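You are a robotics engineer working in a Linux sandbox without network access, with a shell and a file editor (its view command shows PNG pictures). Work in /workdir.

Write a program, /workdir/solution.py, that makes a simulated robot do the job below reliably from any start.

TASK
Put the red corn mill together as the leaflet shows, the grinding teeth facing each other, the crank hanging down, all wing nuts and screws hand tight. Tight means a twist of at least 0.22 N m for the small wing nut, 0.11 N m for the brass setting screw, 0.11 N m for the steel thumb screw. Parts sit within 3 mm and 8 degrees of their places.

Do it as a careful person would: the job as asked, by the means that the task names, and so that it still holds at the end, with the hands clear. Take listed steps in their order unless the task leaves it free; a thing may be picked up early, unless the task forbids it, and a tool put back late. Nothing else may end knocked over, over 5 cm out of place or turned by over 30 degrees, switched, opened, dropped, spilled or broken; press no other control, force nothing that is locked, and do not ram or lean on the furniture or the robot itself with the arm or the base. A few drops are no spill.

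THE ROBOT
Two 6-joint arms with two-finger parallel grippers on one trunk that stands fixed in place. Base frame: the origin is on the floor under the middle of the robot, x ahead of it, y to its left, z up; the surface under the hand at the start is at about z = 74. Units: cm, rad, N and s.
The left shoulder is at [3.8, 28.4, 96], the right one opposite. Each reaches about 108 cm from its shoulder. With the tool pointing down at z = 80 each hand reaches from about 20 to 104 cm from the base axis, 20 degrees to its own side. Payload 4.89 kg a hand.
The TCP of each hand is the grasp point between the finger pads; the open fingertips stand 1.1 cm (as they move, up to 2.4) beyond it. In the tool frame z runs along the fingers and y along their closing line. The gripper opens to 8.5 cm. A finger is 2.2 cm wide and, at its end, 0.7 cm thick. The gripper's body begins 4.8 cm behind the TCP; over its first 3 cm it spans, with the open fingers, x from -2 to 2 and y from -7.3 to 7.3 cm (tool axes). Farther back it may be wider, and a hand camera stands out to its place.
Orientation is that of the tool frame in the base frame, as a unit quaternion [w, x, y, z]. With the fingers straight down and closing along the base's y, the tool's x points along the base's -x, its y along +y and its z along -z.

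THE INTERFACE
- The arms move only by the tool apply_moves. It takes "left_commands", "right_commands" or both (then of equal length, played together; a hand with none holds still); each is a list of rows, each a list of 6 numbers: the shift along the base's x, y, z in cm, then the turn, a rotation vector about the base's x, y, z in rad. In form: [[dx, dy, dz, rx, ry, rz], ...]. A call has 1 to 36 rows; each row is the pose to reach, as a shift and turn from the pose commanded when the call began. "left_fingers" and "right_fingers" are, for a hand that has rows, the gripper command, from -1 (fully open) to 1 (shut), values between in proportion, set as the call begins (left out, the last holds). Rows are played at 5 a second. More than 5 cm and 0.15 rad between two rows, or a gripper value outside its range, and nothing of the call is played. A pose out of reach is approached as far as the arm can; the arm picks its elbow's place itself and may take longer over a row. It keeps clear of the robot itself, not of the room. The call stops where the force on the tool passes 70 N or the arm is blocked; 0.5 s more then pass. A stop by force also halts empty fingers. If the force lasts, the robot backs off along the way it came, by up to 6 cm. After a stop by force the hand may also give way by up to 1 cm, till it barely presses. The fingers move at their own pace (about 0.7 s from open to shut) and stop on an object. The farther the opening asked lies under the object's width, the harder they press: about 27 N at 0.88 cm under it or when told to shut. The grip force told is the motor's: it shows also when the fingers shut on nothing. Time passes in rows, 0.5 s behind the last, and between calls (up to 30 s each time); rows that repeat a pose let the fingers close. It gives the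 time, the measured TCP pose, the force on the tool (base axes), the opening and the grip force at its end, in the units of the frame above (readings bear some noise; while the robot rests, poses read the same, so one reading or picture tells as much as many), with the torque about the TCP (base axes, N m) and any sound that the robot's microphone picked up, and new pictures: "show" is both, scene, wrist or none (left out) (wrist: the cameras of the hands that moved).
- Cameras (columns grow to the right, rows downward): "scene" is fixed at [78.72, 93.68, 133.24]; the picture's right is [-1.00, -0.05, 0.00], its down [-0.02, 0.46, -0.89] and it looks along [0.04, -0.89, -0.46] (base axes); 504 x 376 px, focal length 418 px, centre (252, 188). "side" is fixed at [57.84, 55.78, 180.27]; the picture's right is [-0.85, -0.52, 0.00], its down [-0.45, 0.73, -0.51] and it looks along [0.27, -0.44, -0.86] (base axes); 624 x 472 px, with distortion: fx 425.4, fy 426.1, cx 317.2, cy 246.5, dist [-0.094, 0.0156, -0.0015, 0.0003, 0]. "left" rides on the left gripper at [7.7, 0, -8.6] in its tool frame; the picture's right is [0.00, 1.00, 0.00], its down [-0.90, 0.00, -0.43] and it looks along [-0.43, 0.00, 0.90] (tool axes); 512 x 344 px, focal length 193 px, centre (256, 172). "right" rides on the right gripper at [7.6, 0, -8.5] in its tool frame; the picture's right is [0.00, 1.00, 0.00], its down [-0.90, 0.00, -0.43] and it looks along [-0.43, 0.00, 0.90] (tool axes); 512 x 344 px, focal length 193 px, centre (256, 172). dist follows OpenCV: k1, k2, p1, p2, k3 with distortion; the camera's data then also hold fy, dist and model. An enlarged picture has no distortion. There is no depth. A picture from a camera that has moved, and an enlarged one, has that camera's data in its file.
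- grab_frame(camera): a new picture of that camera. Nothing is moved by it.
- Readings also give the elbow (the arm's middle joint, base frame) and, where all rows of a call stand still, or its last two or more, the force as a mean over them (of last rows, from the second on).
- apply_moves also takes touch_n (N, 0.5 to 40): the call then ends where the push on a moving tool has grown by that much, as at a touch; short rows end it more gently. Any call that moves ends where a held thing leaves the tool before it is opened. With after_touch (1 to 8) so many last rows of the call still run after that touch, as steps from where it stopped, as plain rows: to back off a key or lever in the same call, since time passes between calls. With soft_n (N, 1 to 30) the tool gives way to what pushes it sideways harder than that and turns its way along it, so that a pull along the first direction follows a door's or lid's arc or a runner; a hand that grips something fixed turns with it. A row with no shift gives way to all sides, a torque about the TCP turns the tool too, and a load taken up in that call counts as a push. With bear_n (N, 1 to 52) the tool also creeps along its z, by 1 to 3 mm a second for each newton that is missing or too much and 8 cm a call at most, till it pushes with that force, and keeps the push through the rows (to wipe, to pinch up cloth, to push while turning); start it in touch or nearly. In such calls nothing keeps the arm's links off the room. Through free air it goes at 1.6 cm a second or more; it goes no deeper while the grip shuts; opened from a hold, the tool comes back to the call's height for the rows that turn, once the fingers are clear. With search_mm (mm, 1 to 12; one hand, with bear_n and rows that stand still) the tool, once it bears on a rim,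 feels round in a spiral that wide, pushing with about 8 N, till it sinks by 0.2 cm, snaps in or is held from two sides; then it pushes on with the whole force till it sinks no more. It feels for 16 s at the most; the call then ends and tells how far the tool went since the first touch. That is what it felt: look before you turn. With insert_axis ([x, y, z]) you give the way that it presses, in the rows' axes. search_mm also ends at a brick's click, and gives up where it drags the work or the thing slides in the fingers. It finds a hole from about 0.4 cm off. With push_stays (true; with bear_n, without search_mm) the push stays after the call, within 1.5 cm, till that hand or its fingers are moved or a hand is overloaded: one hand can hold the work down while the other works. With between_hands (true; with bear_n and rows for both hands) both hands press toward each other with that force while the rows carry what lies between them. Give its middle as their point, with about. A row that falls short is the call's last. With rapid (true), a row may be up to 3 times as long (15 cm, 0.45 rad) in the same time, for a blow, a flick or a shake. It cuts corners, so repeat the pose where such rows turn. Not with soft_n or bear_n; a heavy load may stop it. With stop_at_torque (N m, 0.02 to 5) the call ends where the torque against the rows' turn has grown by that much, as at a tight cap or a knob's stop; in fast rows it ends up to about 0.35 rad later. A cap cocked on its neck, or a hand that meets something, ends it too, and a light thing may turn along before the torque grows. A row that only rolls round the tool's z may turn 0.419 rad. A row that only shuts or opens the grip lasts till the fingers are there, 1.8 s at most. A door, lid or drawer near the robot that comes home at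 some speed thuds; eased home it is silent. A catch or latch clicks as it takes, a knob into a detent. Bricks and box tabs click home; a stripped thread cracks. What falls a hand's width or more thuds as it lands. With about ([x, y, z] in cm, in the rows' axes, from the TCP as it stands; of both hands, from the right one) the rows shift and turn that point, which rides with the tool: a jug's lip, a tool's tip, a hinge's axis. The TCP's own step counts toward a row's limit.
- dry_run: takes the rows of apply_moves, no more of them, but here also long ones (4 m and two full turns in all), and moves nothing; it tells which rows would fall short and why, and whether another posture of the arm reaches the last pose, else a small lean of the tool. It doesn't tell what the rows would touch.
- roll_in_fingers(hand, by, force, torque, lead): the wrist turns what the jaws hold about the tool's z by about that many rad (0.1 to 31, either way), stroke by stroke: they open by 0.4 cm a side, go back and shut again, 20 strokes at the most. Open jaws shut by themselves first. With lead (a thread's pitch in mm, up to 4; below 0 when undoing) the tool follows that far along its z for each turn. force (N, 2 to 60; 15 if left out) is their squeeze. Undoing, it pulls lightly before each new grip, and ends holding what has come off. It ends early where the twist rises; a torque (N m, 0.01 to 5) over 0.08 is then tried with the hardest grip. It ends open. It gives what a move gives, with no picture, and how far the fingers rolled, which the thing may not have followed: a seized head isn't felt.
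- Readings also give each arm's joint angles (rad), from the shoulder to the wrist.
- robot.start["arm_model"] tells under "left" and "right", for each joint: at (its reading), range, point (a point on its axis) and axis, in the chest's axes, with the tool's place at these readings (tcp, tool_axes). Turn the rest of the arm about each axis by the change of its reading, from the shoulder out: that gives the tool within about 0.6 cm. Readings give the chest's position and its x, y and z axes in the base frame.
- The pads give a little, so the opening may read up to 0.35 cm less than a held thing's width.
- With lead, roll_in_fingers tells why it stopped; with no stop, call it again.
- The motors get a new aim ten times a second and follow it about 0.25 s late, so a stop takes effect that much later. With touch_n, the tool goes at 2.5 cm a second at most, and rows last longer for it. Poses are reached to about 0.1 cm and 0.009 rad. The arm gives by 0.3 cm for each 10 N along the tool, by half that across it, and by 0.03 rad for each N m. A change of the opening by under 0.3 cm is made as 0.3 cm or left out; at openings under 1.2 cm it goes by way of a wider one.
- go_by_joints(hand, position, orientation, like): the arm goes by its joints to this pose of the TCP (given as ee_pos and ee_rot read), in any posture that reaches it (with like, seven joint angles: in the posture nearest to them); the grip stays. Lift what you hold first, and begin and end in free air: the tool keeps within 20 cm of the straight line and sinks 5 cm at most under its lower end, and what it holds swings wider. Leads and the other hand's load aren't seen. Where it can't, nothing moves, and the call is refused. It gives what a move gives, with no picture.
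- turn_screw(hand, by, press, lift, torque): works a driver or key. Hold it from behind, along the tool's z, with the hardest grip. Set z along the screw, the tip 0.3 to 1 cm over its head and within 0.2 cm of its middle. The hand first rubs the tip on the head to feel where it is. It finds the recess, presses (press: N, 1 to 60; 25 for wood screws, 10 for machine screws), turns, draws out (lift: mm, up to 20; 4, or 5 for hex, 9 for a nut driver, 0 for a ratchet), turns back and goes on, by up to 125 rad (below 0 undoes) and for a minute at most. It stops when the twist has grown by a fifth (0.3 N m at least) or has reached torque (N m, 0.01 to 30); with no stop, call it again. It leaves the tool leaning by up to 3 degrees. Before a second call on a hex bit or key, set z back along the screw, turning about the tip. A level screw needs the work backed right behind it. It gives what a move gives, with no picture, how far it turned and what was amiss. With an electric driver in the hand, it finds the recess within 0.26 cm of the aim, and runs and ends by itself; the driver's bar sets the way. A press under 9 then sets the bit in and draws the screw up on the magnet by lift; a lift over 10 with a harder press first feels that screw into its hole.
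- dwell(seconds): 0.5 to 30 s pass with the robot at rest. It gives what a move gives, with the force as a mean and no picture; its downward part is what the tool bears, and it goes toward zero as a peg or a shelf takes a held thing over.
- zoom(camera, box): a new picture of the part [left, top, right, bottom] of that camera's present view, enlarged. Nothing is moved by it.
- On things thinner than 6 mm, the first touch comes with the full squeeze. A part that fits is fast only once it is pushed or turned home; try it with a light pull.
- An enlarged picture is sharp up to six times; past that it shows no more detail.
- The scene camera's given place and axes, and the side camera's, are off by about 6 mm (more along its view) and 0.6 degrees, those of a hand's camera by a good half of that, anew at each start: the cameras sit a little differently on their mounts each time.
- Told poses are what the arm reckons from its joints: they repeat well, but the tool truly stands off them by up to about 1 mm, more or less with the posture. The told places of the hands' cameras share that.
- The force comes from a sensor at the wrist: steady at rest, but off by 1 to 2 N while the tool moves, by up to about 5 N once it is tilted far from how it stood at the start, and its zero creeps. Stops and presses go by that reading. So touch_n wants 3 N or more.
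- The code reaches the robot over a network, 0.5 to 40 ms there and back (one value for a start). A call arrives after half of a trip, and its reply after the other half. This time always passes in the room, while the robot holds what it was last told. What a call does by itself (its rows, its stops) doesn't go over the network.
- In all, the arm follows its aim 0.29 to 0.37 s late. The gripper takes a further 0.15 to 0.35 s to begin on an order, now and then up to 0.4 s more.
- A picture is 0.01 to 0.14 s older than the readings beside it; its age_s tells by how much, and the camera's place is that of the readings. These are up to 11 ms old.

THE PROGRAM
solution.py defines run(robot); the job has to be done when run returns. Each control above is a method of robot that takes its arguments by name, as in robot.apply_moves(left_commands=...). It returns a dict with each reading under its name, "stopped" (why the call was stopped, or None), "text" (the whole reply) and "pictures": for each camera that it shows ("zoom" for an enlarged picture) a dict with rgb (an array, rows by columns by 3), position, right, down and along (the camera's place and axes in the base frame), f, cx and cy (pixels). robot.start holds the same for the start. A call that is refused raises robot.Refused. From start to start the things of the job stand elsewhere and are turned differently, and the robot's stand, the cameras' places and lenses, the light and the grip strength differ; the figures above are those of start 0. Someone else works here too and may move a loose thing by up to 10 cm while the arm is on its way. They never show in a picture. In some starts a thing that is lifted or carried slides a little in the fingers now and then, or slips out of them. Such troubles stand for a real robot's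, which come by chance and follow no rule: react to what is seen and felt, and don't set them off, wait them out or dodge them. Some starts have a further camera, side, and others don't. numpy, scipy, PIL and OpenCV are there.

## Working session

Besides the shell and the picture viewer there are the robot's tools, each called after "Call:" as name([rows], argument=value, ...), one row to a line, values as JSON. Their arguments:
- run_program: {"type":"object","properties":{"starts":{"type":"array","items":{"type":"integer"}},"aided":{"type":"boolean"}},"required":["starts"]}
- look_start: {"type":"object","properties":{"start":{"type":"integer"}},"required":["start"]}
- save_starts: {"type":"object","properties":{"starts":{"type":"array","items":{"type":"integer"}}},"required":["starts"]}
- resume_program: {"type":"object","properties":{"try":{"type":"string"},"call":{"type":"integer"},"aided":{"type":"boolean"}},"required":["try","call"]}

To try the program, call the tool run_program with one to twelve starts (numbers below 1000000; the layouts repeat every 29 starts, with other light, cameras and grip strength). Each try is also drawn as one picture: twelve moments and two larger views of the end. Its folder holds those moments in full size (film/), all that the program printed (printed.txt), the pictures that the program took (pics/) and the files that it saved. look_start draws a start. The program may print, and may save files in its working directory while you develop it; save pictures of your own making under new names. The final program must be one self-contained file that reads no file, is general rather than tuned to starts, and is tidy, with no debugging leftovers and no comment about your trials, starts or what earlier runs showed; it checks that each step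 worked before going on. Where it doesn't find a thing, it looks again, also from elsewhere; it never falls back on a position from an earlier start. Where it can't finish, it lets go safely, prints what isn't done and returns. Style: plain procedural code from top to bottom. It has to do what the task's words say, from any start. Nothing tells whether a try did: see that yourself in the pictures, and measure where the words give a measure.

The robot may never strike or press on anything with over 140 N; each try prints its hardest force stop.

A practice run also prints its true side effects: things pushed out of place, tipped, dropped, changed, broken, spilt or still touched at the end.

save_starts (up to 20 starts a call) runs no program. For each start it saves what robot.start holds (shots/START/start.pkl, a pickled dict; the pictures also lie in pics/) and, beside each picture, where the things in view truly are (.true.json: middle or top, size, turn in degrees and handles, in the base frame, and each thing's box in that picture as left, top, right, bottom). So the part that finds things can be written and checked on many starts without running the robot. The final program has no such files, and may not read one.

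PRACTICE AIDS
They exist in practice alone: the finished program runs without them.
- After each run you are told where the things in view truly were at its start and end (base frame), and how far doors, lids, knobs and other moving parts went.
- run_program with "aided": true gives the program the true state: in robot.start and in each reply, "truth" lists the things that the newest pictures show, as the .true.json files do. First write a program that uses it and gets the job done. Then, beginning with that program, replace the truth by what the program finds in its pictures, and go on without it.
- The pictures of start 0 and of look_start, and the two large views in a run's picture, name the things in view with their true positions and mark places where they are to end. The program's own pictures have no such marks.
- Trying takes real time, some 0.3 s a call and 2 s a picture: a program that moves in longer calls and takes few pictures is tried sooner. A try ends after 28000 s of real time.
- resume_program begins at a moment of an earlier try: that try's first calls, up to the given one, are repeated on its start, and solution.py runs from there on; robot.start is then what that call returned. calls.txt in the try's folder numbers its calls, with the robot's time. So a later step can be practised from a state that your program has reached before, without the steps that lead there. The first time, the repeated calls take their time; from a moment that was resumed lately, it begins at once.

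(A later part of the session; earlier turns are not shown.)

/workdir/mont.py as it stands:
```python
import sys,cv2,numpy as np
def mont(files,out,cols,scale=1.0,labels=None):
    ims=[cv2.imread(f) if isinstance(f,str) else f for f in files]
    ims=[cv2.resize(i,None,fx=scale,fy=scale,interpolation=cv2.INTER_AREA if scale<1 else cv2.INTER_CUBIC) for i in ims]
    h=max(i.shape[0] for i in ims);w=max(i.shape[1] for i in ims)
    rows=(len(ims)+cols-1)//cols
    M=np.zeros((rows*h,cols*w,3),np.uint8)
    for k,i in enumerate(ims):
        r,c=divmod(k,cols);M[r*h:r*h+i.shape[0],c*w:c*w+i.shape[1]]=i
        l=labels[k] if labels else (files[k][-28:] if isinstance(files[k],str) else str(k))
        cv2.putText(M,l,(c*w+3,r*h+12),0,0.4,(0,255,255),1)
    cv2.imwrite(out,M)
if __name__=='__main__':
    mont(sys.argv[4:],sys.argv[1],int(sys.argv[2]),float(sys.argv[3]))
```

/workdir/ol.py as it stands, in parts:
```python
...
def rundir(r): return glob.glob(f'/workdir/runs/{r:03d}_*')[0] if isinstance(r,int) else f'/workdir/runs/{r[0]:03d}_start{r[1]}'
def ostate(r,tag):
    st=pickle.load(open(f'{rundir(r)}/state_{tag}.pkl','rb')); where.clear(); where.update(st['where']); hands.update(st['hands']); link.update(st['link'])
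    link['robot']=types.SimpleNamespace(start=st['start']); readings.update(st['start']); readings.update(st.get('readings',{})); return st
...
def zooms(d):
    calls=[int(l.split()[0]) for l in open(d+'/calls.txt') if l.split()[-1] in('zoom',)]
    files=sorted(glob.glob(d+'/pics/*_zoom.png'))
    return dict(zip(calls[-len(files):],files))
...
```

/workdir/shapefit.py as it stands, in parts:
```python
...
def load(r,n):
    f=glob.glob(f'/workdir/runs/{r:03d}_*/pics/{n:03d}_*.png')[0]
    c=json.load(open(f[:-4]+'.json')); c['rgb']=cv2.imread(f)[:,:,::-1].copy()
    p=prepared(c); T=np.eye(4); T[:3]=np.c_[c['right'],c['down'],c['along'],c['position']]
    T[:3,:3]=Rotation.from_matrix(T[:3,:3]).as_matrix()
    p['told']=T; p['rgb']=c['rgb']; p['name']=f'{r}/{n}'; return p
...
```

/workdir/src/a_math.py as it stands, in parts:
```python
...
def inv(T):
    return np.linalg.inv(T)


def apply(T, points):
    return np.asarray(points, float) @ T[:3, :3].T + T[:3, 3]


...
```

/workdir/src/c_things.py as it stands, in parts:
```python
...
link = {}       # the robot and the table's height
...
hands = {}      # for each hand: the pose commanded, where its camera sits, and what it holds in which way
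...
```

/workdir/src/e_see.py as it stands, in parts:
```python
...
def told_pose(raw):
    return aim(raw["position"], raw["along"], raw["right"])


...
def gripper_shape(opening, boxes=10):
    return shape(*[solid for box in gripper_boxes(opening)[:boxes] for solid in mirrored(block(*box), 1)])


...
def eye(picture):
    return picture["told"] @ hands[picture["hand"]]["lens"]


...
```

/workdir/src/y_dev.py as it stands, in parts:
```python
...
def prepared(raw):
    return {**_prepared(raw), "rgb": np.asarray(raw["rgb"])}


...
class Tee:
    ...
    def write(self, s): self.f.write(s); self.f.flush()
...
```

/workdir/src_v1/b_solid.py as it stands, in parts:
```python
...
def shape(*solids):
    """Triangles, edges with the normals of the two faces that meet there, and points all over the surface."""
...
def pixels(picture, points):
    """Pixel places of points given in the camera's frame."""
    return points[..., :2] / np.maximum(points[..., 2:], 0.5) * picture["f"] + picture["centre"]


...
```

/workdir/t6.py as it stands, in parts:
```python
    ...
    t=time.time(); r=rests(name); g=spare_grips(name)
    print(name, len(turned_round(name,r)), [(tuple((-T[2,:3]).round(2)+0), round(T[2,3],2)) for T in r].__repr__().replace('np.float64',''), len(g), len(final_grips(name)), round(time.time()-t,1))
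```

View /workdir/v/m.png

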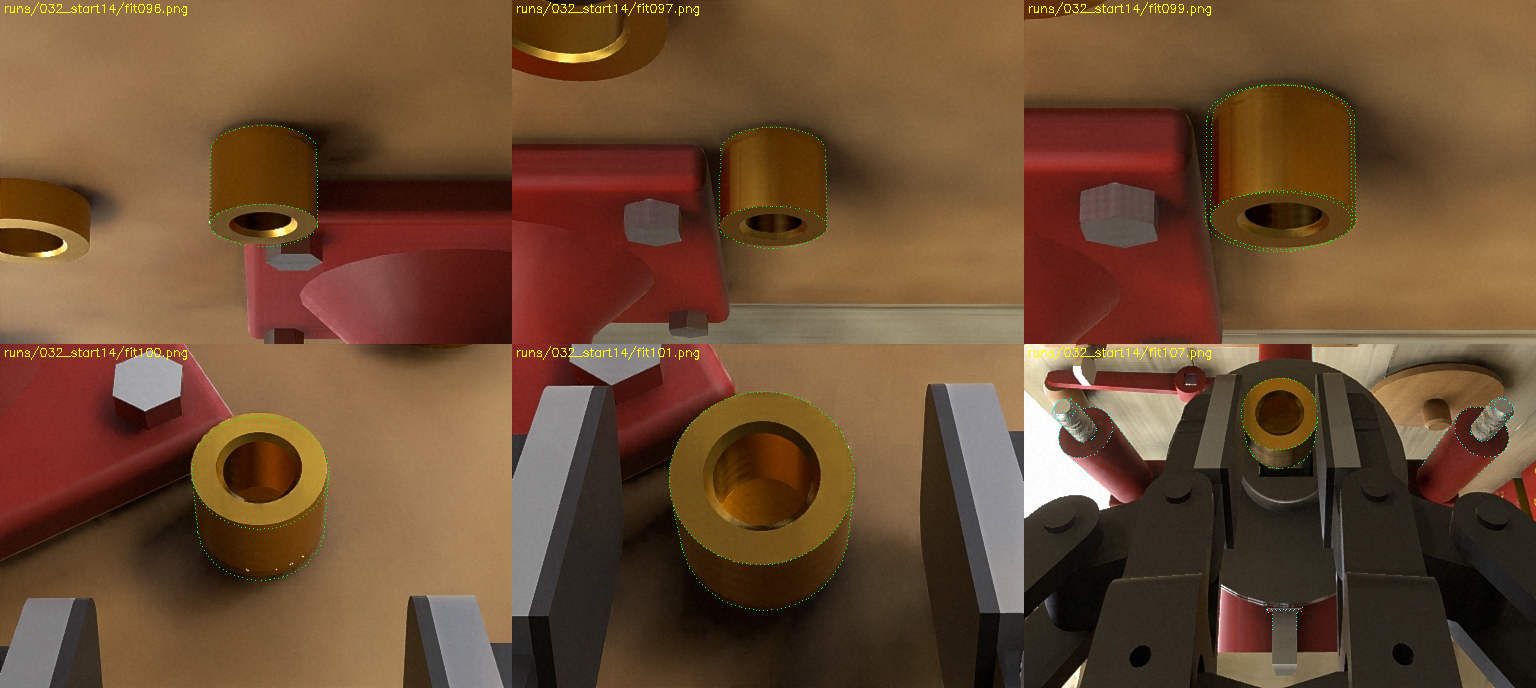

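```bash
cd /workdir; f() { awk "/DROP $2/,/RESULT $2/" v/l$1.txt | grep -v "== before" | cut -c1-150 | head -${3:-24}; echo; }; f 14 first 16; f 14 second 40; f 14 crank 60
```

```text
 DROP first wing nut at [90. 30.9 84.7]
 #547 t=1726 l p [90. 30.92 87.48] F [-0.2, 1.5, -0.3] T [-0.21, -0.05, -0.03] w 1.4 0.0 | heard: thud
setback: forced drop
 truth [([87.4, 36.5, 75.9], -86.0), ([83.1, 31.8, 75.6], 41.0)]
 #559 spot first wing nut ['[83.6 31.3 75.6] [-1.55 -0.77 0.48] 0.35', '[83.5 31.1 75.6] [-1.68 -0.47 0.6 ] 0.34', '[83.4 31. 75.9] [-2. -0.55 0.33] 0
 #564 closest first wing nut [83.6 31.3 75.7] [-1.63 -0.61 0.53]
 #564 fit first wing nut at [83.64 31.25 75.66] moved [ 0. -0. 0.] 0.000 found [0.9 0.81 0.44] [133]
 truth [([87.4, 36.5, 75.9], -86.0), ([83.1, 31.8, 75.6], 41.0)]
setback: there is no room to take the first wing nut
 truth [([87.4, 36.5, 75.9], -86.0), ([83.1, 31.8, 75.6], 41.0)]
 #573 spot first wing nut ['[83.4 31.1 75.7] [-1.59 -0.68 0.4 ] 0.36', '[83.8 31.7 75.6] [-1.48 -0.94 0.64] 0.31', '[83.6 31.3 75.6] [-1.66 -0.58 0.68
 #578 closest first wing nut [83.6 31.3 75.7] [ 0.73 -1.94 -1.69]
 #578 fit first wing nut at [83.63 31.26 75.69] moved [ 0. 0. -0.] 0.000 found [0.88 0.8 0.43] [135]
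 truth [([87.4, 36.5, 75.9], -86.0), ([83.1, 31.8, 75.6], 41.0)]
setback: there is no room to take the first wing nut
 truth [([87.4, 36.5, 75.9], -86.0), ([83.1, 31.8, 75.6], 41.0)]

 DROP second wing nut at [89.2 8.6 89.3]
 #694 t=2215 l p [89.37 11.3 89.76] F [-0.1, 0.9, 4.6] T [0.76, -0.16, 0.06] w 1.4 0.1 | heard: thud
setback: forced drop
 truth [([102.9, -9.1, 74.6], 68.0), ([83.1, 31.8, 75.6], 41.0)]
 #703 closest second wing nut: none
 #703 fit second wing nut off seat [0. 1. 0.] [-0. -0.14 -0. ] moved [0. 0. 0.] 0.000 found [0] [154]
 truth [([102.9, -9.1, 74.6], 68.0), ([83.1, 31.8, 75.6], 41.0)]
 #709 spot second wing nut ['[86.1 16.1 76.6] [ 0.86 1.39 -0.86] 0.20', '[76.7 -4.1 74.9] [-2.03 -0.37 0.22] 0.20', '[87.6 17.3 75.9] [-0.24 2.6 -1.57
 #714 closest second wing nut: none
 #714 fit second wing nut at [86.08 16.11 76.55] moved [0. 0. 0.] 0.000 found [0] [156]
 truth [([102.9, -9.1, 74.6], 68.0), ([83.1, 31.8, 75.6], 41.0)]
 #719 closest second wing nut: none
 #719 fit second wing nut at [76.67 -4.07 74.91] moved [0. 0. 0.] 0.000 found [0] [158]
 truth [([102.9, -9.1, 74.6], 68.0), ([83.1, 31.8, 75.6], 41.0)]
 #746 spot second wing nut ['[77.8 -2.7 74.7] [-1.22 -1.35 1.03] 0.18', '[105.5 32.6 76.7] [ 1.82 -2.56 -0. ] 0.00', '[105.8 33.8 75.5] [ 0.46 1.52 -0
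 #752 closest second wing nut: none
 #752 fit second wing nut at [77.8 -2.69 74.67] moved [0. 0. 0.] 0.000 found [0] [160]
 truth [([102.9, -9.1, 74.6], 68.0), ([83.1, 31.8, 75.6], 41.0)]
 #762 spot second wing nut ['[76.9 -2.2 74.7] [-1.28 1.27 -0.95] 0.25', '[77.1 -2.1 75.5] [ 0.04 1.57 -0.04] 0.17', '[85.3 -0. 76.6] [-0.09 1.57 0.09]
 #767 closest second wing nut: none
 #767 fit second wing nut at [76.86 -2.25 74.66] moved [0. 0. 0.] 0.000 found [0] [162]
 truth [([102.9, -9.1, 74.6], 68.0), ([83.1, 31.8, 75.6], 41.0)]
 #773 closest second wing nut: none
 #773 fit second wing nut at [85.33 -0.05 76.55] moved [0. 0. 0.] 0.000 found [0] [164]
 truth [([102.9, -9.1, 74.6], 68.0), ([83.1, 31.8, 75.6], 41.0)]
 #800 spot second wing nut ['[69.7 4.4 76.7] [ 2.86 -1.3 0. ] 0.18', '[82. 19.3 75.5] [-2.19 0.07 2.19] 0.17', '[69.7 4.6 76.7] [1.55 2.73 0. ] 0.13']
 #806 closest second wing nut: none
 #806 fit second wing nut at [69.75 4.43 76.74] moved [0. 0. 0.] 0.000 found [0] [166]
 truth [([102.9, -9.1, 74.6], 68.0), ([83.1, 31.8, 75.6], 41.0)]
 #810 closest second wing nut: none
 #810 fit second wing nut at [82.02 19.33 75.54] moved [0. 0. 0.] 0.000 found [0] [168]
 truth [([102.9, -9.1, 74.6], 68.0), ([83.1, 31.8, 75.6], 41.0)]
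 #817 spot second wing nut ['[90.7 0.3 76. ] [-1.55 -1.57 0.95] 0.18', '[88.9 -2.5 76.6] [-1.16 1.24 1.16] 0.17', '[76.5 11.4 75.6] [ 0.04 1.57 -0.04]
 #823 closest second wing nut: none
 #823 fit second wing nut at [90.73 0.32 75.98] moved [0. 0. 0.] 0.000 found [0] [170]
 truth [([102.9, -9.1, 74.6], 68.0), ([83.1, 31.8, 75.6], 41.0)]
 #828 closest second wing nut: none
 #828 fit second wing nut at [76.53 11.38 75.55] moved [0. 0. 0.] 0.000 found [0] [172]
 truth [([102.9, -9.1, 74.6], 68.0), ([83.1, 31.8, 75.6], 41.0)]
 #858 spot second wing nut ['[102. -8.5 74.6] [-1.2 1.56 -1.49] 0.25', '[84.6 32. 74.7] [-1.43 -1.2 1.2 ] 0.19', '[ 82.4 -17.8 74.6] [0.46 0.76 0.21] 

 DROP crank at [ 91.7 -27.3 90.4]
 #1602 t=4728 r p [ 90.66 -25.49 93.56] F [3.8, -0.5, -1.6] T [0.01, 0.13, -0.01] w 1.76 0.1 | heard: thud
setback: forced drop
 truth [([97.0, -21.8, 75.4], -62.0)]
 #1614 spot crank ['[100.3 -16. 75. ] [-0.39 1.53 0.38] 0.41', '[100.3 -16. 75.1] [-0.39 1.53 0.38] 0.41', '[100.4 -16.1 74.9] [-0.39 1.53 0.38] 0.41'
 #1620 closest crank [100.3 -16.2 75.2] [-0.38 1.54 0.38]
 #1620 fit crank at [100.31 -16.2 75.21] moved [-0. 0. 0.] 0.000 found [0.72 0.86 0.4 ] [279]
 truth [([97.0, -21.8, 75.4], -62.0)]
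 #1624 fit crank at [100.25 -16.17 75.19] moved [-0.06 0.02 -0.02] 0.004 found [0.94 0.51] [281]
 #1626 fit crank at [100.25 -16.17 75.22] moved [0.01 0.01 0.02] 0.004 found [0.94 0.78 0.45] [282]
 #1628 fit crank at [100.27 -16.15 75.2 ] moved [ 0.02 0.02 -0.02] 0.003 found [0.78 0.4 ] [283]
 #1629 close right crank w=0.8 of 0.8 tries 0 grip [-1.9 -0. -9.6] [-0. 1.05 0. ] z [ 0.44 0.23 -0.87]
 #1637 fit crank at [72.87 3.79 95.53] moved [ 0.05 0.11 -0.07] 0.004 found [0.85 0.74 0.41] [284]
 slid [-0. -0. 0.1] [-0. -0. -0.]
 #1640 fit crank at [72.85 3.84 95.55] moved [-0.02 0.05 0.04] 0.003 found [0.86 0.73 0.41] [286]
 #1642 close left crank w=2.76 of 2.8 tries 0 grip [ 0. -1.1 1.1] [-1.76 -1.76 -0.73] z [ 0.54 -0.82 -0.18]
setback: the crank does not show between the fingers
 truth [([71.9, -2.6, 92.2], -35.0)]
setback: the crank does not show between the fingers
 truth [([72.0, -2.7, 92.2], -35.0)]
setback: the crank does not show between the fingers
 #1680 t=4932 l p [79.96 44.98 87.61] F [-1.6, 1.7, -0.7] T [-0.22, -0.28, 0.0] w 0.0 18.1 | stopped in row 1 (left hand): the held thing left the too
setback: the crank has slipped out of the fingers
 truth [([81.7, 37.7, 76.6], -30.0)]
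 #1691 spot crank ['[98.3 36.7 75.1] [ 1.45 -1.05 1.44] 0.24', '[81.1 44.7 76.8] [-0.87 1.39 0.86] 0.17', '[81.5 44.8 76. ] [-0.83 1.41 0.83] 0.16'] [
 #1696 closest crank [99.5 33.4 75.2] [ 1.39 -1.07 1.39]
 #1696 fit crank at [99.54 33.39 75.25] moved [0. 0. 0.] 0.000 found [0.62 0.7 0.34] [288]
 truth [([81.7, 37.7, 76.6], -30.0)]
setback: there is no room to take the crank
 truth [([81.7, 37.7, 76.6], -30.0)]
 #1704 spot crank ['[106.4 56.2 74.9] [-0.43 1.52 0.43] 0.23', '[96. 44.1 75. ] [-1.36 1.11 1.35] 0.12', '[96.6 41.7 75.9] [-1.49 -0.23 0.24] 0.11'] [
 #1709 closest crank: none
 #1709 fit crank at [106.4 56.21 74.95] moved [0. 0. 0.] 0.000 found [0] [290]
 truth [([81.7, 37.7, 76.6], -30.0)]
 #1735 spot crank ['[65.7 -6. 75.1] [ 1.21 -1.22 1.22] 0.21', '[66.1 24.7 74.9] [ 1.21 -1.21 1.21] 0.19', '[86.9 8.3 74.9] [ 2.23 -0.01 2.21] 0.19'] [
 #1740 closest crank: none
 #1740 fit crank at [65.74 -6.04 75.14] moved [0. 0. 0.] 0.000 found [0] [292]
 truth [([81.7, 37.7, 76.6], -30.0)]
 #1745 closest crank: none
 #1745 fit crank at [66.12 24.74 74.88] moved [0. 0. 0.] 0.000 found [0] [294]
 truth [([81.7, 37.7, 76.6], -30.0)]
 #1751 spot crank ['[94.4 40.1 76.2] [-1.22 1.2 1.21] 0.30', '[94.5 37.1 76.1] [-1.21 1.2 1.2 ] 0.30', '[94.9 28.6 75.2] [ 1.18 1.23 -1.19] 0.23'] [0.
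 #1756 closest crank: none
 #1756 fit crank at [94.41 40.11 76.24] moved [0. 0. 0.] 0.000 found [0] [296]
 truth [([81.7, 37.7, 76.6], -30.0)]
 #1760 closest crank [94.1 20.1 73.8] [ 1.19 -1.29 1.26]
 #1760 fit crank at [94.12 20.08 73.84] moved [-0. 0. 0.] 0.000 found [0.66 0.53 0.25] [298]
 truth [([81.7, 37.7, 76.6], -30.0)]
setback: there is no room to take the crank
 truth [([81.7, 37.7, 76.6], -30.0)]
 #1766 spot crank ['[103.6 17.7 76. ] [-0.2 2.05 -2.18] 0.23', '[97.3 40.9 75.3] [-1.49 -0.26 0.28] 0.23', '[104.9 19.6 75.4] [-0.34 1.98 -2.1 ] 0.11'
 #1771 closest crank: none
 #1771 fit crank at [103.58 17.67 75.99] moved [0. 0. 0.] 0.000 found [0] [300]
 truth [([81.7, 37.7, 76.6], -30.0)]
 #1775 closest crank [93.9 24.3 74.2] [ 0.74 -0.81 1.46]
 #1775 fit crank at [93.91 24.31 74.15] moved [-0. -0. -0.] 0.000 found [0.4 0.75 0.19] [302]
 truth [([81.7, 37.7, 76.6], -30.0)]
setback: there is no room to take the crank
 truth [([81.7, 37.7, 76.6], -30.0)]
 #1783 spot crank ['[104.9 20.1 75.2] [-0.35 1.97 -2.09] 0.11', '[105. 17. 75.2] [ 1.5 -0.99 1.5 ] 0.00', '[105.7 16.7 75. ] [-0.37 1.95 -2.07] 0.00']
```

```bash
cd /workdir; f() { awk "/DROP $2/,/RESULT $2/" v/l$1.txt | grep -v "== before" | cut -c1-150 | head -${3:-24}; echo; }; f 1 disc 40; f 1 thimble 30; f 1 second 26; f 1 guard 34; awk '/RESULT guard/,/RESULT hopper/' v/l1.txt | cut -c1-150 | head -14
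```

```text
 DROP disc at [83.8 18.9 86.2]
setback: forced drop
 truth []
 #250 spot disc ['[96.9 23. 78.2] [0. 0. 2.52] 0.15', '[81.5 25.5 79.2] [-0. -0. 2.96] 0.12', '[80.3 24.4 78. ] [-0. 0. -0.36] 0.12'] [0.15, 0.12, 0.1
 #276 spot disc ['[ 67.5 -22.7 78.1] [-0. -0. 2.93] 0.27', '[ 69.9 -23.2 79.1] [ 0. -0. 2.93] 0.27', '[102.4 -24.7 76. ] [-1.56 0.23 -0.23] 0.26'] [0.
 #282 closest disc: none
 #282 fit disc at [ 67.49 -22.67 78.15] moved [0. 0. 0.] 0.000 found [0] [61]
 truth []
 #288 closest disc: none
 #288 fit disc at [ 69.95 -23.18 79.11] moved [0. 0. 0.] 0.000 found [0] [63]
 truth []
 #296 spot disc ['[79.6 10.8 78.2] [0. 0. 1.62] 0.24', '[77.9 10.9 78.1] [-0.01 0.01 -1.57] 0.16', '[89.5 15.7 78.2] [0. 0.01 3.1 ] 0.16'] [0.24, 0.16
 #302 closest disc: none
 #302 fit disc at [79.59 10.8 78.19] moved [0. 0. 0.] 0.000 found [0] [65]
 truth []
 #328 spot disc ['[80.9 -6.9 79.1] [0.03 0.03 1.57] 0.42', '[80.8 -3.4 78.2] [0.01 0.01 1.57] 0.33', '[80.2 -4.3 79.1] [-0.02 0.02 -1.57] 0.32'] [0.42
 #333 closest disc: none
 #333 fit disc at [80.85 -6.85 79.13] moved [0. 0. 0.] 0.000 found [0] [67]
 truth []
 #337 closest disc: none
 #337 fit disc at [80.84 -3.44 78.15] moved [0. 0. 0.] 0.000 found [0] [69]
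 truth []
 #342 spot disc ['[71.1 6.7 79.1] [0. 0. 1.58] 0.17', '[70.6 6.4 78.1] [ 0. -0. -1.58] 0.13', '[88.6 23.6 79.1] [-0. -0. -1.94] 0.07'] [0.17, 0.13, 0.
 #348 closest disc: none
 #348 fit disc at [71.11 6.71 79.14] moved [0. 0. 0.] 0.000 found [0] [71]
 truth []
 #378 spot disc ['[72. 20.5 79. ] [ 0. 0. -1.57] 0.28', '[72. 4.8 78.3] [0. 0. 1.57] 0.28', '[72. 6. 79.] [0. 0. 1.57] 0.28'] [0.28, 0.28, 0.28, 0.27,
 #384 closest disc: none
 #384 fit disc at [71.96 20.54 78.97] moved [0. 0. 0.] 0.000 found [0] [73]
 truth []
 #390 closest disc: none
 #390 fit disc at [71.96 4.84 78.27] moved [0. 0. 0.] 0.000 found [0] [75]
 truth []
setback: the disc is not to be seen
 truth []
 #418 spot disc ['[ 70.6 -23.3 78.1] [0. 0. 2.94] 0.26', '[ 68.5 -22.9 78.1] [0. 0. 2.94] 0.26', '[99.1 25.6 76.1] [-1.56 0.23 -0.23] 0.25'] [0.26, 0.
 #424 closest disc: none
 #424 fit disc at [ 70.64 -23.34 78.14] moved [0. 0. 0.] 0.000 found [0] [77]
 truth []
 #430 closest disc [99.1 25.6 76. ] [-1.56 0.23 -0.21]

 DROP thimble at [ 85.9 6. 104.4]
 #529 t=1532 l p [ 85.89 7.98 104.75] F [-0.5, 3.6, -3.5] T [-0.66, 0.0, 0.1] w 2.95 0.0 | heard: thud
setback: forced drop
 truth []
 #539 spot thimble ['[88.5 14.6 76. ] [-2.09 -0.43 2.12] 0.28', '[87. 14.4 76. ] [-0.32 1.54 -0.14] 0.27', '[76.8 9.6 75. ] [-0.19 1.57 -0.28] 0.20'] 
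 #544 closest thimble: none
 #544 fit thimble at [88.52 14.61 76.02] moved [0. 0. 0.] 0.000 found [0] [98]
 truth []
 #548 closest thimble: none
 #548 fit thimble at [76.76 9.58 75. ] moved [0. 0. 0.] 0.000 found [0] [100]
 truth []
 #574 spot thimble ['[77.8 25.1 76.1] [-1.18 1.12 0.81] 0.35', '[83.3 23.7 76.1] [-1.18 1.12 0.81] 0.35', '[78.2 26.7 76. ] [ 1.26 1.33 -1.59] 0.33'] 
 #580 closest thimble: none
 #580 fit thimble at [77.78 25.09 76.09] moved [0. 0. 0.] 0.000 found [0] [102]
 truth []
 #586 closest thimble: none
 #586 fit thimble at [83.29 23.69 76.05] moved [0. 0. 0.] 0.000 found [0] [104]
 truth []
 #594 spot thimble ['[81.2 19.3 76. ] [ 1.1 1.41 -1.46] 0.23', '[79.2 14.6 76. ] [-2.09 -0.43 2.12] 0.23', '[86.7 19.4 76. ] [ 0.96 1.46 -1.34] 0.23']
 #600 closest thimble: none
 #600 fit thimble at [81.21 19.35 76.02] moved [0. 0. 0.] 0.000 found [0] [106]
 truth []
 #606 closest thimble: none
 #606 fit thimble at [79.24 14.59 76.04] moved [0. 0. 0.] 0.000 found [0] [108]
 truth []
 #632 spot thimble ['[83.1 23.7 76.1] [-1.08 1.2 0.69] 0.36', '[83.8 25.1 76.1] [ 1.4 1.25 -1.7 ] 0.30', '[77.7 25.1 76.1] [-1.08 1.2 0.69] 0.29'] [0.
 #638 closest thimble: none
 #638 fit thimble at [83.13 23.74 76.1 ] moved [0. 0. 0.] 0.000 found [0] [110]
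 truth []
 #642 closest thimble: none

 DROP second wing nut at [86.8 9.4 87.6]
 #1683 t=3896 l p [87.2 12.03 88.47] F [-0.5, 2.6, -2.9] T [-0.51, 0.05, 0.16] w 1.4 0.1 | heard: thud
setback: forced drop
 truth []
 #1693 spot second wing nut ['[80.9 8.8 74.7] [0.47 0.76 0.19] 0.20', '[81.9 9.9 76.1] [-0.27 2.59 -1.56] 0.19', '[82. 9.8 75.7] [ 0.61 0.95 -2.24] 0.
 #1698 closest second wing nut [81.8 10.1 74.9] [ 0.63 -2.02 2.14]
 #1698 fit second wing nut at [81.83 10.11 74.9 ] moved [-0. -0. -0.] 0.000 found [0.78 0.81 0.42] [253]
 truth []
setback: there is no room to take the second wing nut
 truth []
 #1705 spot second wing nut ['[71.8 5. 75.9] [-1.43 -1.21 1.2 ] 0.37', '[71.9 5. 76.1] [-1.55 -1.57 0.95] 0.34', '[71.9 4.6 76.1] [-1.65 -1.41 0.85] 0
 #1711 closest second wing nut: none
 #1711 fit second wing nut at [71.8 4.96 75.87] moved [0. 0. 0.] 0.000 found [0] [255]
 truth []
 #1717 closest second wing nut [81.9 10.1 74.9] [ 0.63 -2.03 2.14]
 #1717 fit second wing nut at [81.86 10.08 74.86] moved [-0. -0. -0.] 0.000 found [0.81 0.85 0.37] [257]
 truth []
setback: there is no room to take the second wing nut
 truth []
 #1724 spot second wing nut ['[71.8 4.6 75.9] [-1.5 -1.06 1.09] 0.24', '[82. 10.1 74.9] [-0.32 2.35 -2.06] 0.22', '[81.9 9.8 75.9] [-0.01 2.25 -1.94] 
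 #1730 closest second wing nut: none
 #1730 fit second wing nut at [71.82 4.56 75.87] moved [0. 0. 0.] 0.000 found [0] [259]
 truth []
 #1736 closest second wing nut [81.8 10.1 74.9] [ 0.63 -2.03 2.14]
 #1736 fit second wing nut at [81.83 10.07 74.87] moved [ 0. -0. -0.] 0.000 found [0.8 0.85 0.36] [261]
 truth []

 DROP guard at [ 77.5 3.1 100. ]
 #2273 t=5567 l p [ 77.53 4.64 103.16] F [-0.5, 0.9, 0.1] T [-0.13, -0.02, 0.11] w 2.16 0.1 | heard: thud
setback: forced drop
 truth []
 #2283 spot guard ['[90.7 0.2 75. ] [ 1.63 -0.02 0.78] 0.16', '[78.9 -4.7 76.7] [ 1.77 1.41 -0.53] 0.16', '[77.3 11.5 77.2] [ 1.71 -1.71 0.8 ] 0.16'] 
 #2290 closest guard: none
 #2290 fit guard at [90.69 0.16 75.05] moved [0. 0. 0.] 0.000 found [0] [368]
 truth []
 #2291 t=5630 l p [79.7 -2.34 88.38] F [-1.5, -1.8, -3.3] T [-0.05, 0.09, 0.13] w 0.04 1.2 | stops so far: 1, the hardest at 88 N stopped in row 18 (l
setback: the left hand did not get there (stopped in row 18 (left hand): the force on the tool passed its limit at 88 N (the readings are from after t
 truth []
 #2319 spot guard ['[100.6 42.3 75.8] [ 1.05 -2.6 -0.81] 0.24', '[69.4 24.9 78.2] [-2.22 2.21 -0.01] 0.18', '[72. 11.5 76.7] [ 1.71 1.49 -0.49] 0.17']
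 #2325 closest guard: none
 #2325 fit guard at [100.6 42.35 75.79] moved [0. 0. 0.] 0.000 found [0] [370]
 truth []
 #2329 closest guard: none
 #2329 fit guard at [69.39 24.88 78.16] moved [0. 0. 0.] 0.000 found [0] [372]
 truth []
 #2356 spot guard ['[90.1 29.3 76.8] [-1.69 -1.87 -1.14] 0.24', '[82. -4.5 77. ] [ 2.23 -2.21 -0.01] 0.23', '[77. -4.9 77. ] [-2.21 -2.22 0.01] 0.22']
 #2361 closest guard: none
 #2361 fit guard at [90.07 29.33 76.76] moved [0. 0. 0.] 0.000 found [0] [374]
 truth []
 #2367 closest guard: none
 #2367 fit guard at [81.96 -4.53 76.97] moved [0. 0. 0.] 0.000 found [0] [376]
 truth []
 #2398 spot guard ['[ 82.3 -10. 74.7] [ 1.49 -0.58 -0.58] 0.17', '[70.5 5.3 77.3] [ 1.7 1.69 -0.81] 0.16', '[82.7 -8.5 76. ] [ 1.62 -0.71 -1.44] 0.16'
 #2403 closest guard: none
 #2403 fit guard at [ 82.34 -10.03 74.67] moved [0. 0. 0.] 0.000 found [0] [378]
 truth []
 #2410 closest guard: none
 #2410 fit guard at [70.45 5.32 77.31] moved [0. 0. 0.] 0.000 found [0] [380]
 truth []
setback: the guard is not to be seen
 truth []

RESULT guard FAILED calls 773 real 2812
== before trouble3033 at call 3033 t=7302.3 cpu=3669
== before hopper at call 3036 t=7325.1 cpu=3669
setback: there is no room to take the hopper
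== before trouble3036 at call 3036 t=7325.1 cpu=3671
 truth []
 #3049 spot hopper ['[ 69.9 -47.9 74.3] [-0.01 0. -0.06] 0.34', '[ 69.8 -47.3 74.6] [-0.01 0. -0.07] 0.27', '[ 69.1 -44.9 76. ] [ 1.04 -0.76 1.47] 0.1
 #3054 closest hopper [ 70. -47.7 74.1] [ 0.01 -0. -0.02]
 #3054 fit hopper at [ 69.98 -47.75 74.09] moved [ 0. -0. 0.] 0.000 found [0.71 0.68 0.39] [436]
 truth []
setback: there is no room to take the hopper
== before trouble3054 at call 3054 t=7348.8 cpu=3682
 truth []
 #3067 spot hopper ['[ 69.9 -47.9 74.2] [-0.01 -0. -0. ] 0.33', '[ 69.8 -47.6 74.5] [-0.01 0. 0.04] 0.32', '[ 69.1 -44.9 75.9] [ 1.04 -0.75 1.47] 0.13
```

```bash
cd /workdir; ls runs/032_start1 | grep -v "^fit\|^state" | head; ls runs/032_start1/film; grep -n "#2291" runs/032_start1/log.txt | cut -c1-600; sed -n 2284,2294p runs/032_start1/calls.txt | cut -c1-200; tail -40 runs/032_start1/printed.txt | cut -c1-300; du -sh runs; df -h . | tail -1
```

```text
calls.txt
film
film.png
log.txt
pics
printed.txt
solution.py
00_0s.png
01_166s.png
02_365s.png
03_610s.png
04_1237s.png
05_1898s.png
06_2651s.png
07_3671s.png
08_5002s.png
09_5861s.png
10_6847s.png
11_7650s.png
757:  #2291 t=5630 l p [79.7  -2.34 88.38] F [-1.5, -1.8, -3.3] T [-0.05, 0.09, 0.13] w 0.04 1.2 | stops so far: 1, the hardest at 88 N stopped in row 18 (left hand): the force on the tool passed its limit at 88 N (the readings are from after the stop); the commanded pose is now the measured one
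2284 5590.1 s apply_moves
2285 5595.1 s apply_moves
2286 5595.1 s zoom
2287 5604.3 s apply_moves
2288 5609.4 s apply_moves
2289 5614.4 s apply_moves
2290 5614.5 s zoom
2291 5630.0 s apply_moves
2292 5632.1 s dwell
2293 5635.7 s apply_moves
2294 5641.9 s apply_moves
setback: there is no room to take the hopper
setback: there is no room to take the hopper
setback: there is no room to take the hopper
setback: there is no room to take the hopper
setback: there is no room to take the hopper
!! failed: ['disc', 'thimble', 'second wing nut', 'guard', 'hopper']
3.7G	runs
/dev/vda        252G  5.2G   76G   7% /
```

```bash
cd /workdir; d=runs/032_start1; python3 mont.py v/m.png 3 1.0 $d/film/09_5861s.png $d/film/04_1237s.png $d/fit367.png $d/fit368.png $d/fit253.png $d/fit252.png; python3 -c "
from PIL import Image; print(Image.open('/workdir/v/m.png').size)"
```

```text
(1920, 800)
```

View /workdir/v/m.png

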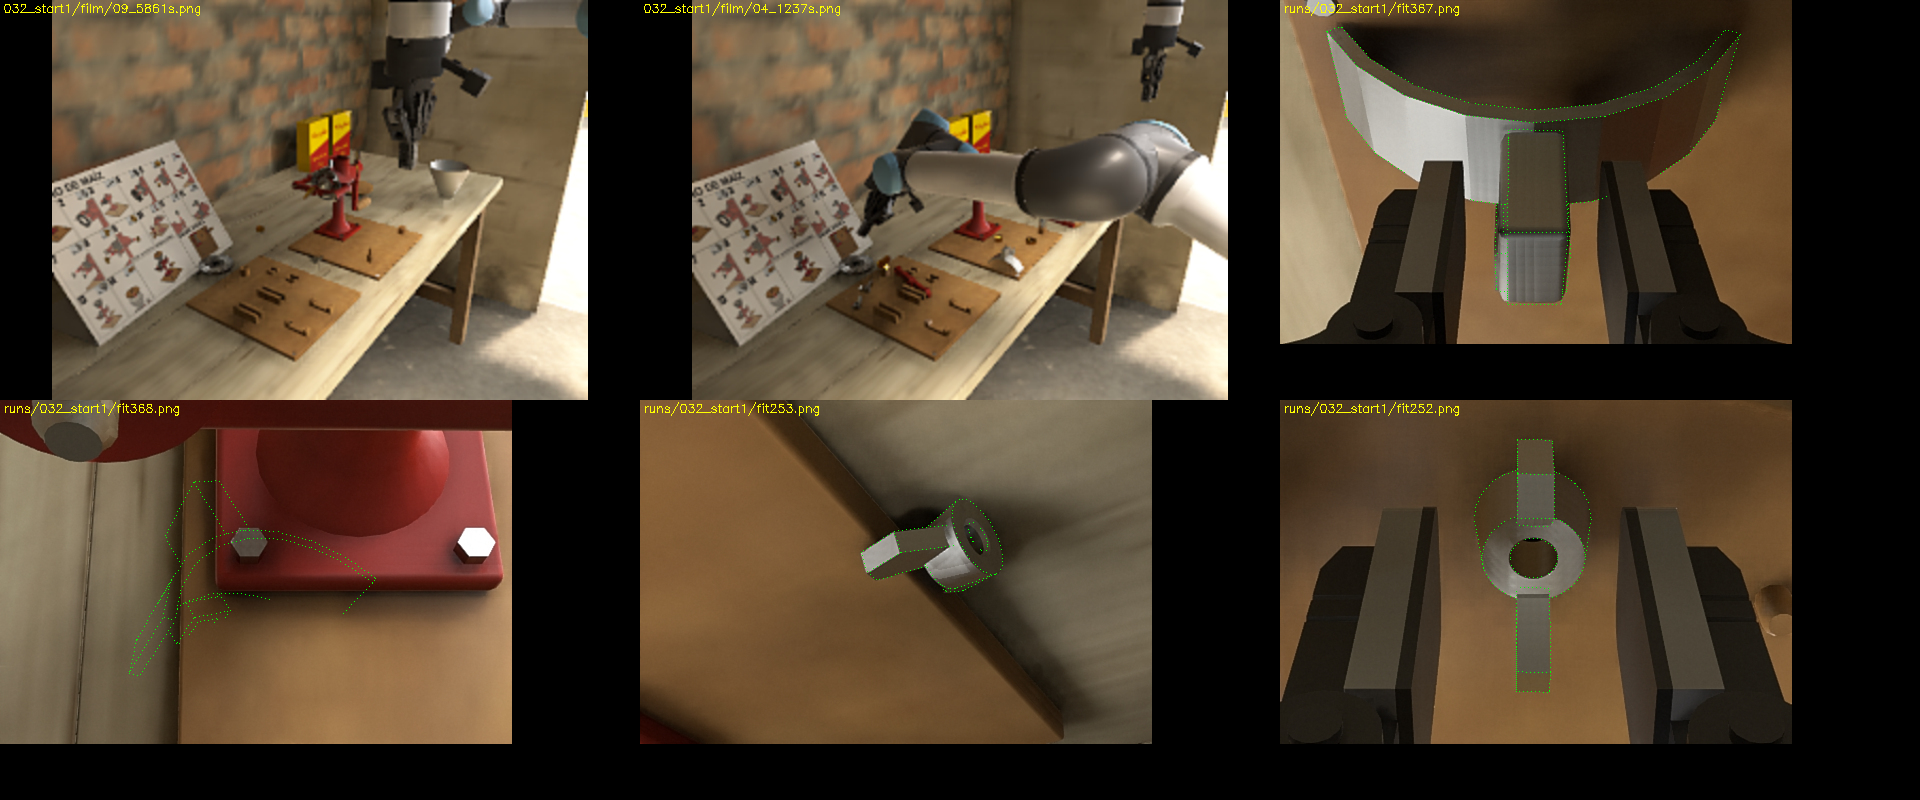

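```bash
cd /workdir; cat >> ol.py <<'EOF'
def panos(d):
    """groups of zoom pictures taken from one camera pose: list of (last call, hand, files)"""
    out=[]
    for n,f in sorted(zooms(d).items()):
        j=json.load(open(f[:-4]+'.json')); key=(tuple(np.round(j['position'],1)),round(j['f']))
        if out and out[-1][3]==key and n==out[-1][0]+1: out[-1][0]=n; out[-1][2].append((f,j))
        else: out.append([n,'left' if j['position'][1]>0 else 'right',[(f,j)],key])
    return [o for o in out if abs(o[2][0][1]['f']-772)<40 and o[2][0][1]['position'][2]>105]
def pano_pic(o,w=8.5):
    tiles=o[2]; cxs=sorted({round(j['cx']) for f,j in tiles},reverse=True); nc=len(cxs)
    ims=[cv2.imread(f)[:,:,::-1] for f,j in tiles]
    raw={**tiles[0][1],'rgb':np.vstack([np.hstack(ims[k:k+nc]) for k in range(0,len(ims),nc)])}; hand=o[1]
    return {**prepared(raw),"hand":hand,"told":told_pose(raw),"grippers":[(gripper_shape(round(w+.1,1),7), inv(hands[hand]["mount"] @ hands[hand]["lens"]))]}
EOF
cat > t1.py <<'EOF'
exec(open('/workdir/ol.py').read())
d=rundir((32,1)); ostate((32,1),'ring')
P=panos(d)
for o in P[:40]: print(o[0],o[1],len(o[2]),o[3],o[2][0][1]['cx'],o[2][0][1]['cy'])
EOF
python3 t1.py | sed 's/np.float64//g'
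```

```text
14 left 12 (((61.1), (21.3), (125.1)), 772) 1024.0 656.0
26 right 12 (((61.1), (-21.3), (125.0)), 772) 1024.0 636.0
76 left 2 (((61.5), (21.4), (124.3)), 772) 324.0 472.0
78 right 2 (((61.1), (-21.4), (124.7)), 772) 104.0 476.0
93 left 1 (((82.6), (18.5), (120.7)), 772) 712.0 688.0
101 left 2 (((82.6), (18.5), (120.7)), 772) 200.0 688.0
103 left 1 (((82.6), (18.5), (120.7)), 772) 200.0 344.0
104 right 1 (((82.5), (-18.8), (121.2)), 772) 128.0 0.0
115 right 1 (((82.5), (-18.8), (121.2)), 772) 128.0 -344.0
129 left 2 (((61.4), (21.4), (124.2)), 772) 216.0 440.0
132 left 2 (((61.4), (21.4), (124.2)), 772) 216.0 96.0
139 right 2 (((61.2), (-21.3), (124.7)), 772) -144.0 512.0
164 left 5 (((61.5), (21.4), (124.3)), 772) 1024.0 656.0
167 left 1 (((61.5), (21.4), (124.3)), 772) 512.0 312.0
169 left 1 (((61.5), (21.4), (124.3)), 772) 0.0 312.0
174 left 1 (((61.5), (21.4), (124.3)), 772) -512.0 312.0
178 left 1 (((61.5), (21.4), (124.3)), 772) 1024.0 -32.0
180 left 1 (((61.5), (21.4), (124.3)), 772) 512.0 -32.0
189 left 2 (((61.5), (21.4), (124.3)), 772) 0.0 -32.0
192 right 2 (((61.2), (-21.4), (124.8)), 772) 1024.0 632.0
203 right 1 (((61.2), (-21.4), (124.8)), 772) 0.0 632.0
206 right 2 (((61.2), (-21.4), (124.8)), 772) -512.0 632.0
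210 right 2 (((61.2), (-21.4), (124.8)), 772) 512.0 288.0
216 right 2 (((61.2), (-21.4), (124.8)), 772) -512.0 288.0
227 right 2 (((61.2), (-21.4), (124.8)), 772) 512.0 -56.0
232 right 1 (((61.2), (-21.4), (124.8)), 772) -512.0 -56.0
250 left 2 (((82.7), (18.4), (120.7)), 772) 572.0 688.0
254 left 2 (((82.7), (18.4), (120.7)), 772) 572.0 344.0
256 right 2 (((82.5), (-18.7), (121.2)), 772) 220.0 0.0
261 left 2 (((61.4), (21.4), (124.3)), 772) -12.0 328.0
263 right 2 (((61.2), (-21.4), (124.8)), 772) -112.0 416.0
276 left 8 (((61.4), (21.3), (124.4)), 772) 1024.0 652.0
279 left 1 (((61.4), (21.3), (124.4)), 772) 1024.0 -36.0
285 left 1 (((61.4), (21.3), (124.4)), 772) 512.0 -36.0
288 left 1 (((61.4), (21.3), (124.4)), 772) 0.0 -36.0
291 left 1 (((61.4), (21.3), (124.4)), 772) -512.0 -36.0
296 right 5 (((61.2), (-21.4), (124.8)), 772) 1024.0 636.0
299 right 1 (((61.2), (-21.4), (124.8)), 772) 512.0 292.0
302 right 1 (((61.2), (-21.4), (124.8)), 772) 0.0 292.0
309 right 5 (((61.2), (-21.4), (124.8)), 772) -512.0 292.0
```

```bash
cd /workdir; python3 - <<'EOF'
s=open('ol.py').read()
s=s.replace("""    for n,f in sorted(zooms(d).items()):
        j=json""","""    for n,f in sorted((int(os.path.basename(f).split('_')[0]),f) for f in glob.glob(d+'/pics/*_zoom.png')):
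        j=json""")
open('ol.py','w').write(s)
EOF
sed -i 's/P\[:40\]/P[:70]/' t1.py; python3 t1.py | sed 's/np.float64//g' | awk '{printf "%s; ", $0} END {print ""}' | tr -d '(),' | cut -c1-4000; ls runs/032_start1/pics | wc -l; grep -c zoom runs/032_start1/calls.txt
```

```text
14 left 12 61.1 21.3 125.1 772 1024.0 656.0; 26 right 12 61.1 -21.3 125.0 772 1024.0 636.0; 91 left 2 61.5 21.4 124.3 772 324.0 472.0; 93 right 2 61.1 -21.4 124.7 772 104.0 476.0; 155 right 1 79.0 -17.2 111.4 756 258.5 269.5; 188 left 4 61.4 21.4 124.3 772 200.0 552.0; 190 right 2 61.1 -21.4 124.8 772 -156.0 608.0; 282 left 2 61.5 21.4 124.4 772 44.0 460.0; 283 right 1 61.2 -21.4 124.7 772 -92.0 524.0; 284 right 1 61.1 -21.4 124.7 772 -92.0 180.0; 299 left 12 61.5 21.4 124.4 772 1024.0 652.0; 311 right 12 61.1 -21.4 124.7 772 1024.0 628.0; 330 left 4 82.6 18.5 120.8 772 596.0 616.0; 332 right 2 82.5 -18.7 121.2 772 196.0 0.0; 353 left 12 82.6 18.6 120.8 772 880.0 688.0; 365 right 12 82.6 -18.7 121.2 772 644.0 688.0; 380 left 2 72.1 46.3 114.0 772 148.0 444.0; 381 right 1 71.8 -46.5 114.4 772 -8.0 360.0; 405 left 16 72.1 46.3 114.0 772 1024.0 688.0; 417 right 12 71.8 -46.5 114.3 772 1024.0 688.0; 447 left 12 61.4 21.4 124.4 772 1024.0 660.0; 459 right 12 61.1 -21.3 124.7 772 1024.0 640.0; 477 left 2 61.5 21.4 124.4 772 -20.0 264.0; 478 right 1 61.1 -21.4 124.7 772 -112.0 200.0; 490 left 2 61.5 21.4 124.3 772 -24.0 268.0; 491 right 1 61.1 -21.2 124.7 772 -120.0 196.0; 503 left 2 61.5 21.4 124.4 772 -24.0 268.0; 504 right 1 61.2 -21.3 124.7 772 -116.0 196.0; 515 left 2 61.5 21.3 124.4 772 -20.0 264.0; 516 right 1 61.1 -21.4 124.7 772 -108.0 200.0; 528 left 2 61.4 21.4 124.3 772 -20.0 268.0; 529 right 1 61.0 -21.3 124.7 772 -116.0 196.0; 541 left 2 61.4 21.4 124.3 772 -24.0 264.0; 542 right 1 61.2 -21.3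 124.6 772 -112.0 196.0; 553 left 2 61.4 21.4 124.3 772 -20.0 264.0; 554 right 1 61.1 -21.4 124.7 772 -112.0 196.0; 585 left 2 61.5 21.4 124.4 772 272.0 460.0; 587 right 2 61.2 -21.3 124.8 772 60.0 476.0; 610 left 12 61.5 21.5 124.4 772 1024.0 652.0; 622 right 12 61.1 -21.3 124.7 772 1024.0 640.0; 641 left 4 82.7 18.4 120.8 772 540.0 348.0; 643 right 2 82.6 -18.8 121.2 772 228.0 168.0; 661 left 3 82.7 18.4 120.8 772 884.0 688.0; 666 left 5 82.6 18.4 120.8 772 884.0 344.0; 670 left 4 82.7 18.4 120.8 772 -140.0 0.0; 682 right 12 82.6 -18.8 121.2 772 632.0 688.0; 696 left 2 72.2 46.2 113.9 772 320.0 452.0; 698 right 2 71.8 -46.5 114.3 772 76.0 484.0; 730 left 16 72.1 46.3 114.0 772 1024.0 688.0; 742 right 12 71.8 -46.5 114.4 772 1024.0 688.0; 769 left 12 61.5 21.4 124.4 772 1024.0 652.0; 781 right 12 61.1 -21.4 124.7 772 1024.0 644.0; 807 left 12 82.6 18.4 120.8 772 888.0 688.0; 819 right 12 82.5 -18.8 121.1 772 620.0 688.0; 849 left 16 72.2 46.2 114.0 772 1024.0 688.0; 861 right 12 71.8 -46.4 114.3 772 1024.0 688.0; 886 left 12 61.4 21.3 124.4 772 1024.0 652.0; 898 right 12 61.0 -21.3 124.7 772 1024.0 636.0; 924 left 12 82.6 18.5 120.8 772 880.0 688.0; 936 right 12 82.5 -18.8 121.2 772 624.0 688.0; 955 left 4 61.5 21.4 124.4 772 116.0 512.0; 957 right 2 61.1 -21.3 124.6 772 -204.0 588.0; 975 left 4 61.4 21.4 124.3 772 1024.0 656.0; 980 left 5 61.5 21.4 124.3 772 1024.0 312.0; 983 left 3 61.4 21.4 124.3 772 512.0 -32.0; 995 right 12 61.1 -21.3 124.7 772 1024.0 640.0; 1015 left 4 82.6 18.5 120.7 772 712.0 688.0; 1017 right 2 82.5 -18.8 121.2 772 128.0 0.0; 1030 left 4 61.4 21.4 124.2 772 216.0 440.0; 1032 right 2 61.2 -21.3 124.7 772 -144.0 512.0; 
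3710
1851
```

```bash
cd /workdir; cat > t1.py <<'EOF'
exec(open('/workdir/ol.py').read())
d=rundir((32,1)); ostate((32,1),'thimble')
P={o[0]:o for o in panos(d)}
def novelty(p,r):
    corners=np.array([(x,y,link['table']+1) for x in (70,100) for y in (-20,20)])
    H=cv2.getPerspectiveTransform(*[np.float32(pixels(q,apply(inv(eye(q)),corners))) for q in (r,p)])
    old=cv2.warpPerspective(r['image'],H,p['image'].shape[1::-1],borderMode=cv2.BORDER_REPLICATE)
    k=np.ones((5,5),np.uint8)
    new=p['image']
    diff=np.maximum(0,np.maximum(new-cv2.dilate(old,k),cv2.erode(old,k)-new))
    return np.linalg.norm(diff,axis=2)
for i,(a,b) in enumerate(((299,14),(610,14),(622,26))):
    p,r=pano_pic(P[a]),pano_pic(P[b])
    n=novelty(p,r); print(np.percentile(n,[50,90,99]))
    cv2.imwrite(f'n{i}.png',np.vstack([p['rgb'][:,:,::-1],cv2.applyColorMap(np.uint8(np.clip(n*12,0,255)),cv2.COLORMAP_INFERNO)]))
mont('/workdir/v/m.png',2,0.45,['n1.png','n2.png'])
EOF
cat mont.py; python3 t1.py
```

```text
import sys,cv2,numpy as np
def mont(files,out,cols,scale=1.0,labels=None):
    ims=[cv2.imread(f) if isinstance(f,str) else f for f in files]
    ims=[cv2.resize(i,None,fx=scale,fy=scale,interpolation=cv2.INTER_AREA if scale<1 else cv2.INTER_CUBIC) for i in ims]
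    h=max(i.shape[0] for i in ims);w=max(i.shape[1] for i in ims)
    rows=(len(ims)+cols-1)//cols
    M=np.zeros((rows*h,cols*w,3),np.uint8)
    for k,i in enumerate(ims):
        r,c=divmod(k,cols);M[r*h:r*h+i.shape[0],c*w:c*w+i.shape[1]]=i
        l=labels[k] if labels else (files[k][-28:] if isinstance(files[k],str) else str(k))
        cv2.putText(M,l,(c*w+3,r*h+12),0,0.4,(0,255,255),1)
    cv2.imwrite(out,M)
if __name__=='__main__':
    mont(sys.argv[4:],sys.argv[1],int(sys.argv[2]),float(sys.argv[3]))
[ 1.89  16.829 41.792]
[ 1.851 16.897 41.684]
[ 3.186 12.966 40.676][ WARN:0@2.388] global loadsave.cpp:275 findDecoder imread_('w'): can't open/read file: check file path/integrity
[ WARN:0@2.388] global loadsave.cpp:275 findDecoder imread_('o'): can't open/read file: check file path/integrity
[ WARN:0@2.388] global loadsave.cpp:275 findDecoder imread_('r'): can't open/read file: check file path/integrity
[ WARN:0@2.388] global loadsave.cpp:275 findDecoder imread_('k'): can't open/read file: check file path/integrity
[ WARN:0@2.388] global loadsave.cpp:275 findDecoder imread_('d'): can't open/read file: check file path/integrity
[ WARN:0@2.388] global loadsave.cpp:275 findDecoder imread_('i'): can't open/read file: check file path/integrity
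[ WARN:0@2.388] global loadsave.cpp:275 findDecoder imread_('r'): can't open/read file: check file path/integrity
[ WARN:0@2.388] global loadsave.cpp:275 findDecoder imread_('v'): can't open/read file: check file path/integrity
[ WARN:0@2.388] global loadsave.cpp:275 findDecoder imread_('m'): can't open/read file: check file path/integrity
[ WARN:0@2.388] global loadsave.cpp:275 findDecoder imread_('p'): can't open/read file: check file path/integrity
[ WARN:0@2.388] global loadsave.cpp:275 findDecoder imread_('n'): can't open/read file: check file path/integrity
[ WARN:0@2.388] global loadsave.cpp:275 findDecoder imread_('g'): can't open/read file: check file path/integrity
Traceback (most recent call last):
  File "/workdir/t1.py", line 16, in <module>
    mont('/workdir/v/m.png',2,0.45,['n1.png','n2.png'])
    ~~~~^^^^^^^^^^^^^^^^^^^^^^^^^^^^^^^^^^^^^^^^^^^^^^^
  File "/workdir/mont.py", line 4, in mont
    ims=[cv2.resize(i,None,fx=scale,fy=scale,interpolation=cv2.INTER_AREA if scale<1 else cv2.INTER_CUBIC) for i in ims]
                                                                             ^^^^^^^
TypeError: '<' not supported between instances of 'list' and 'int'
```

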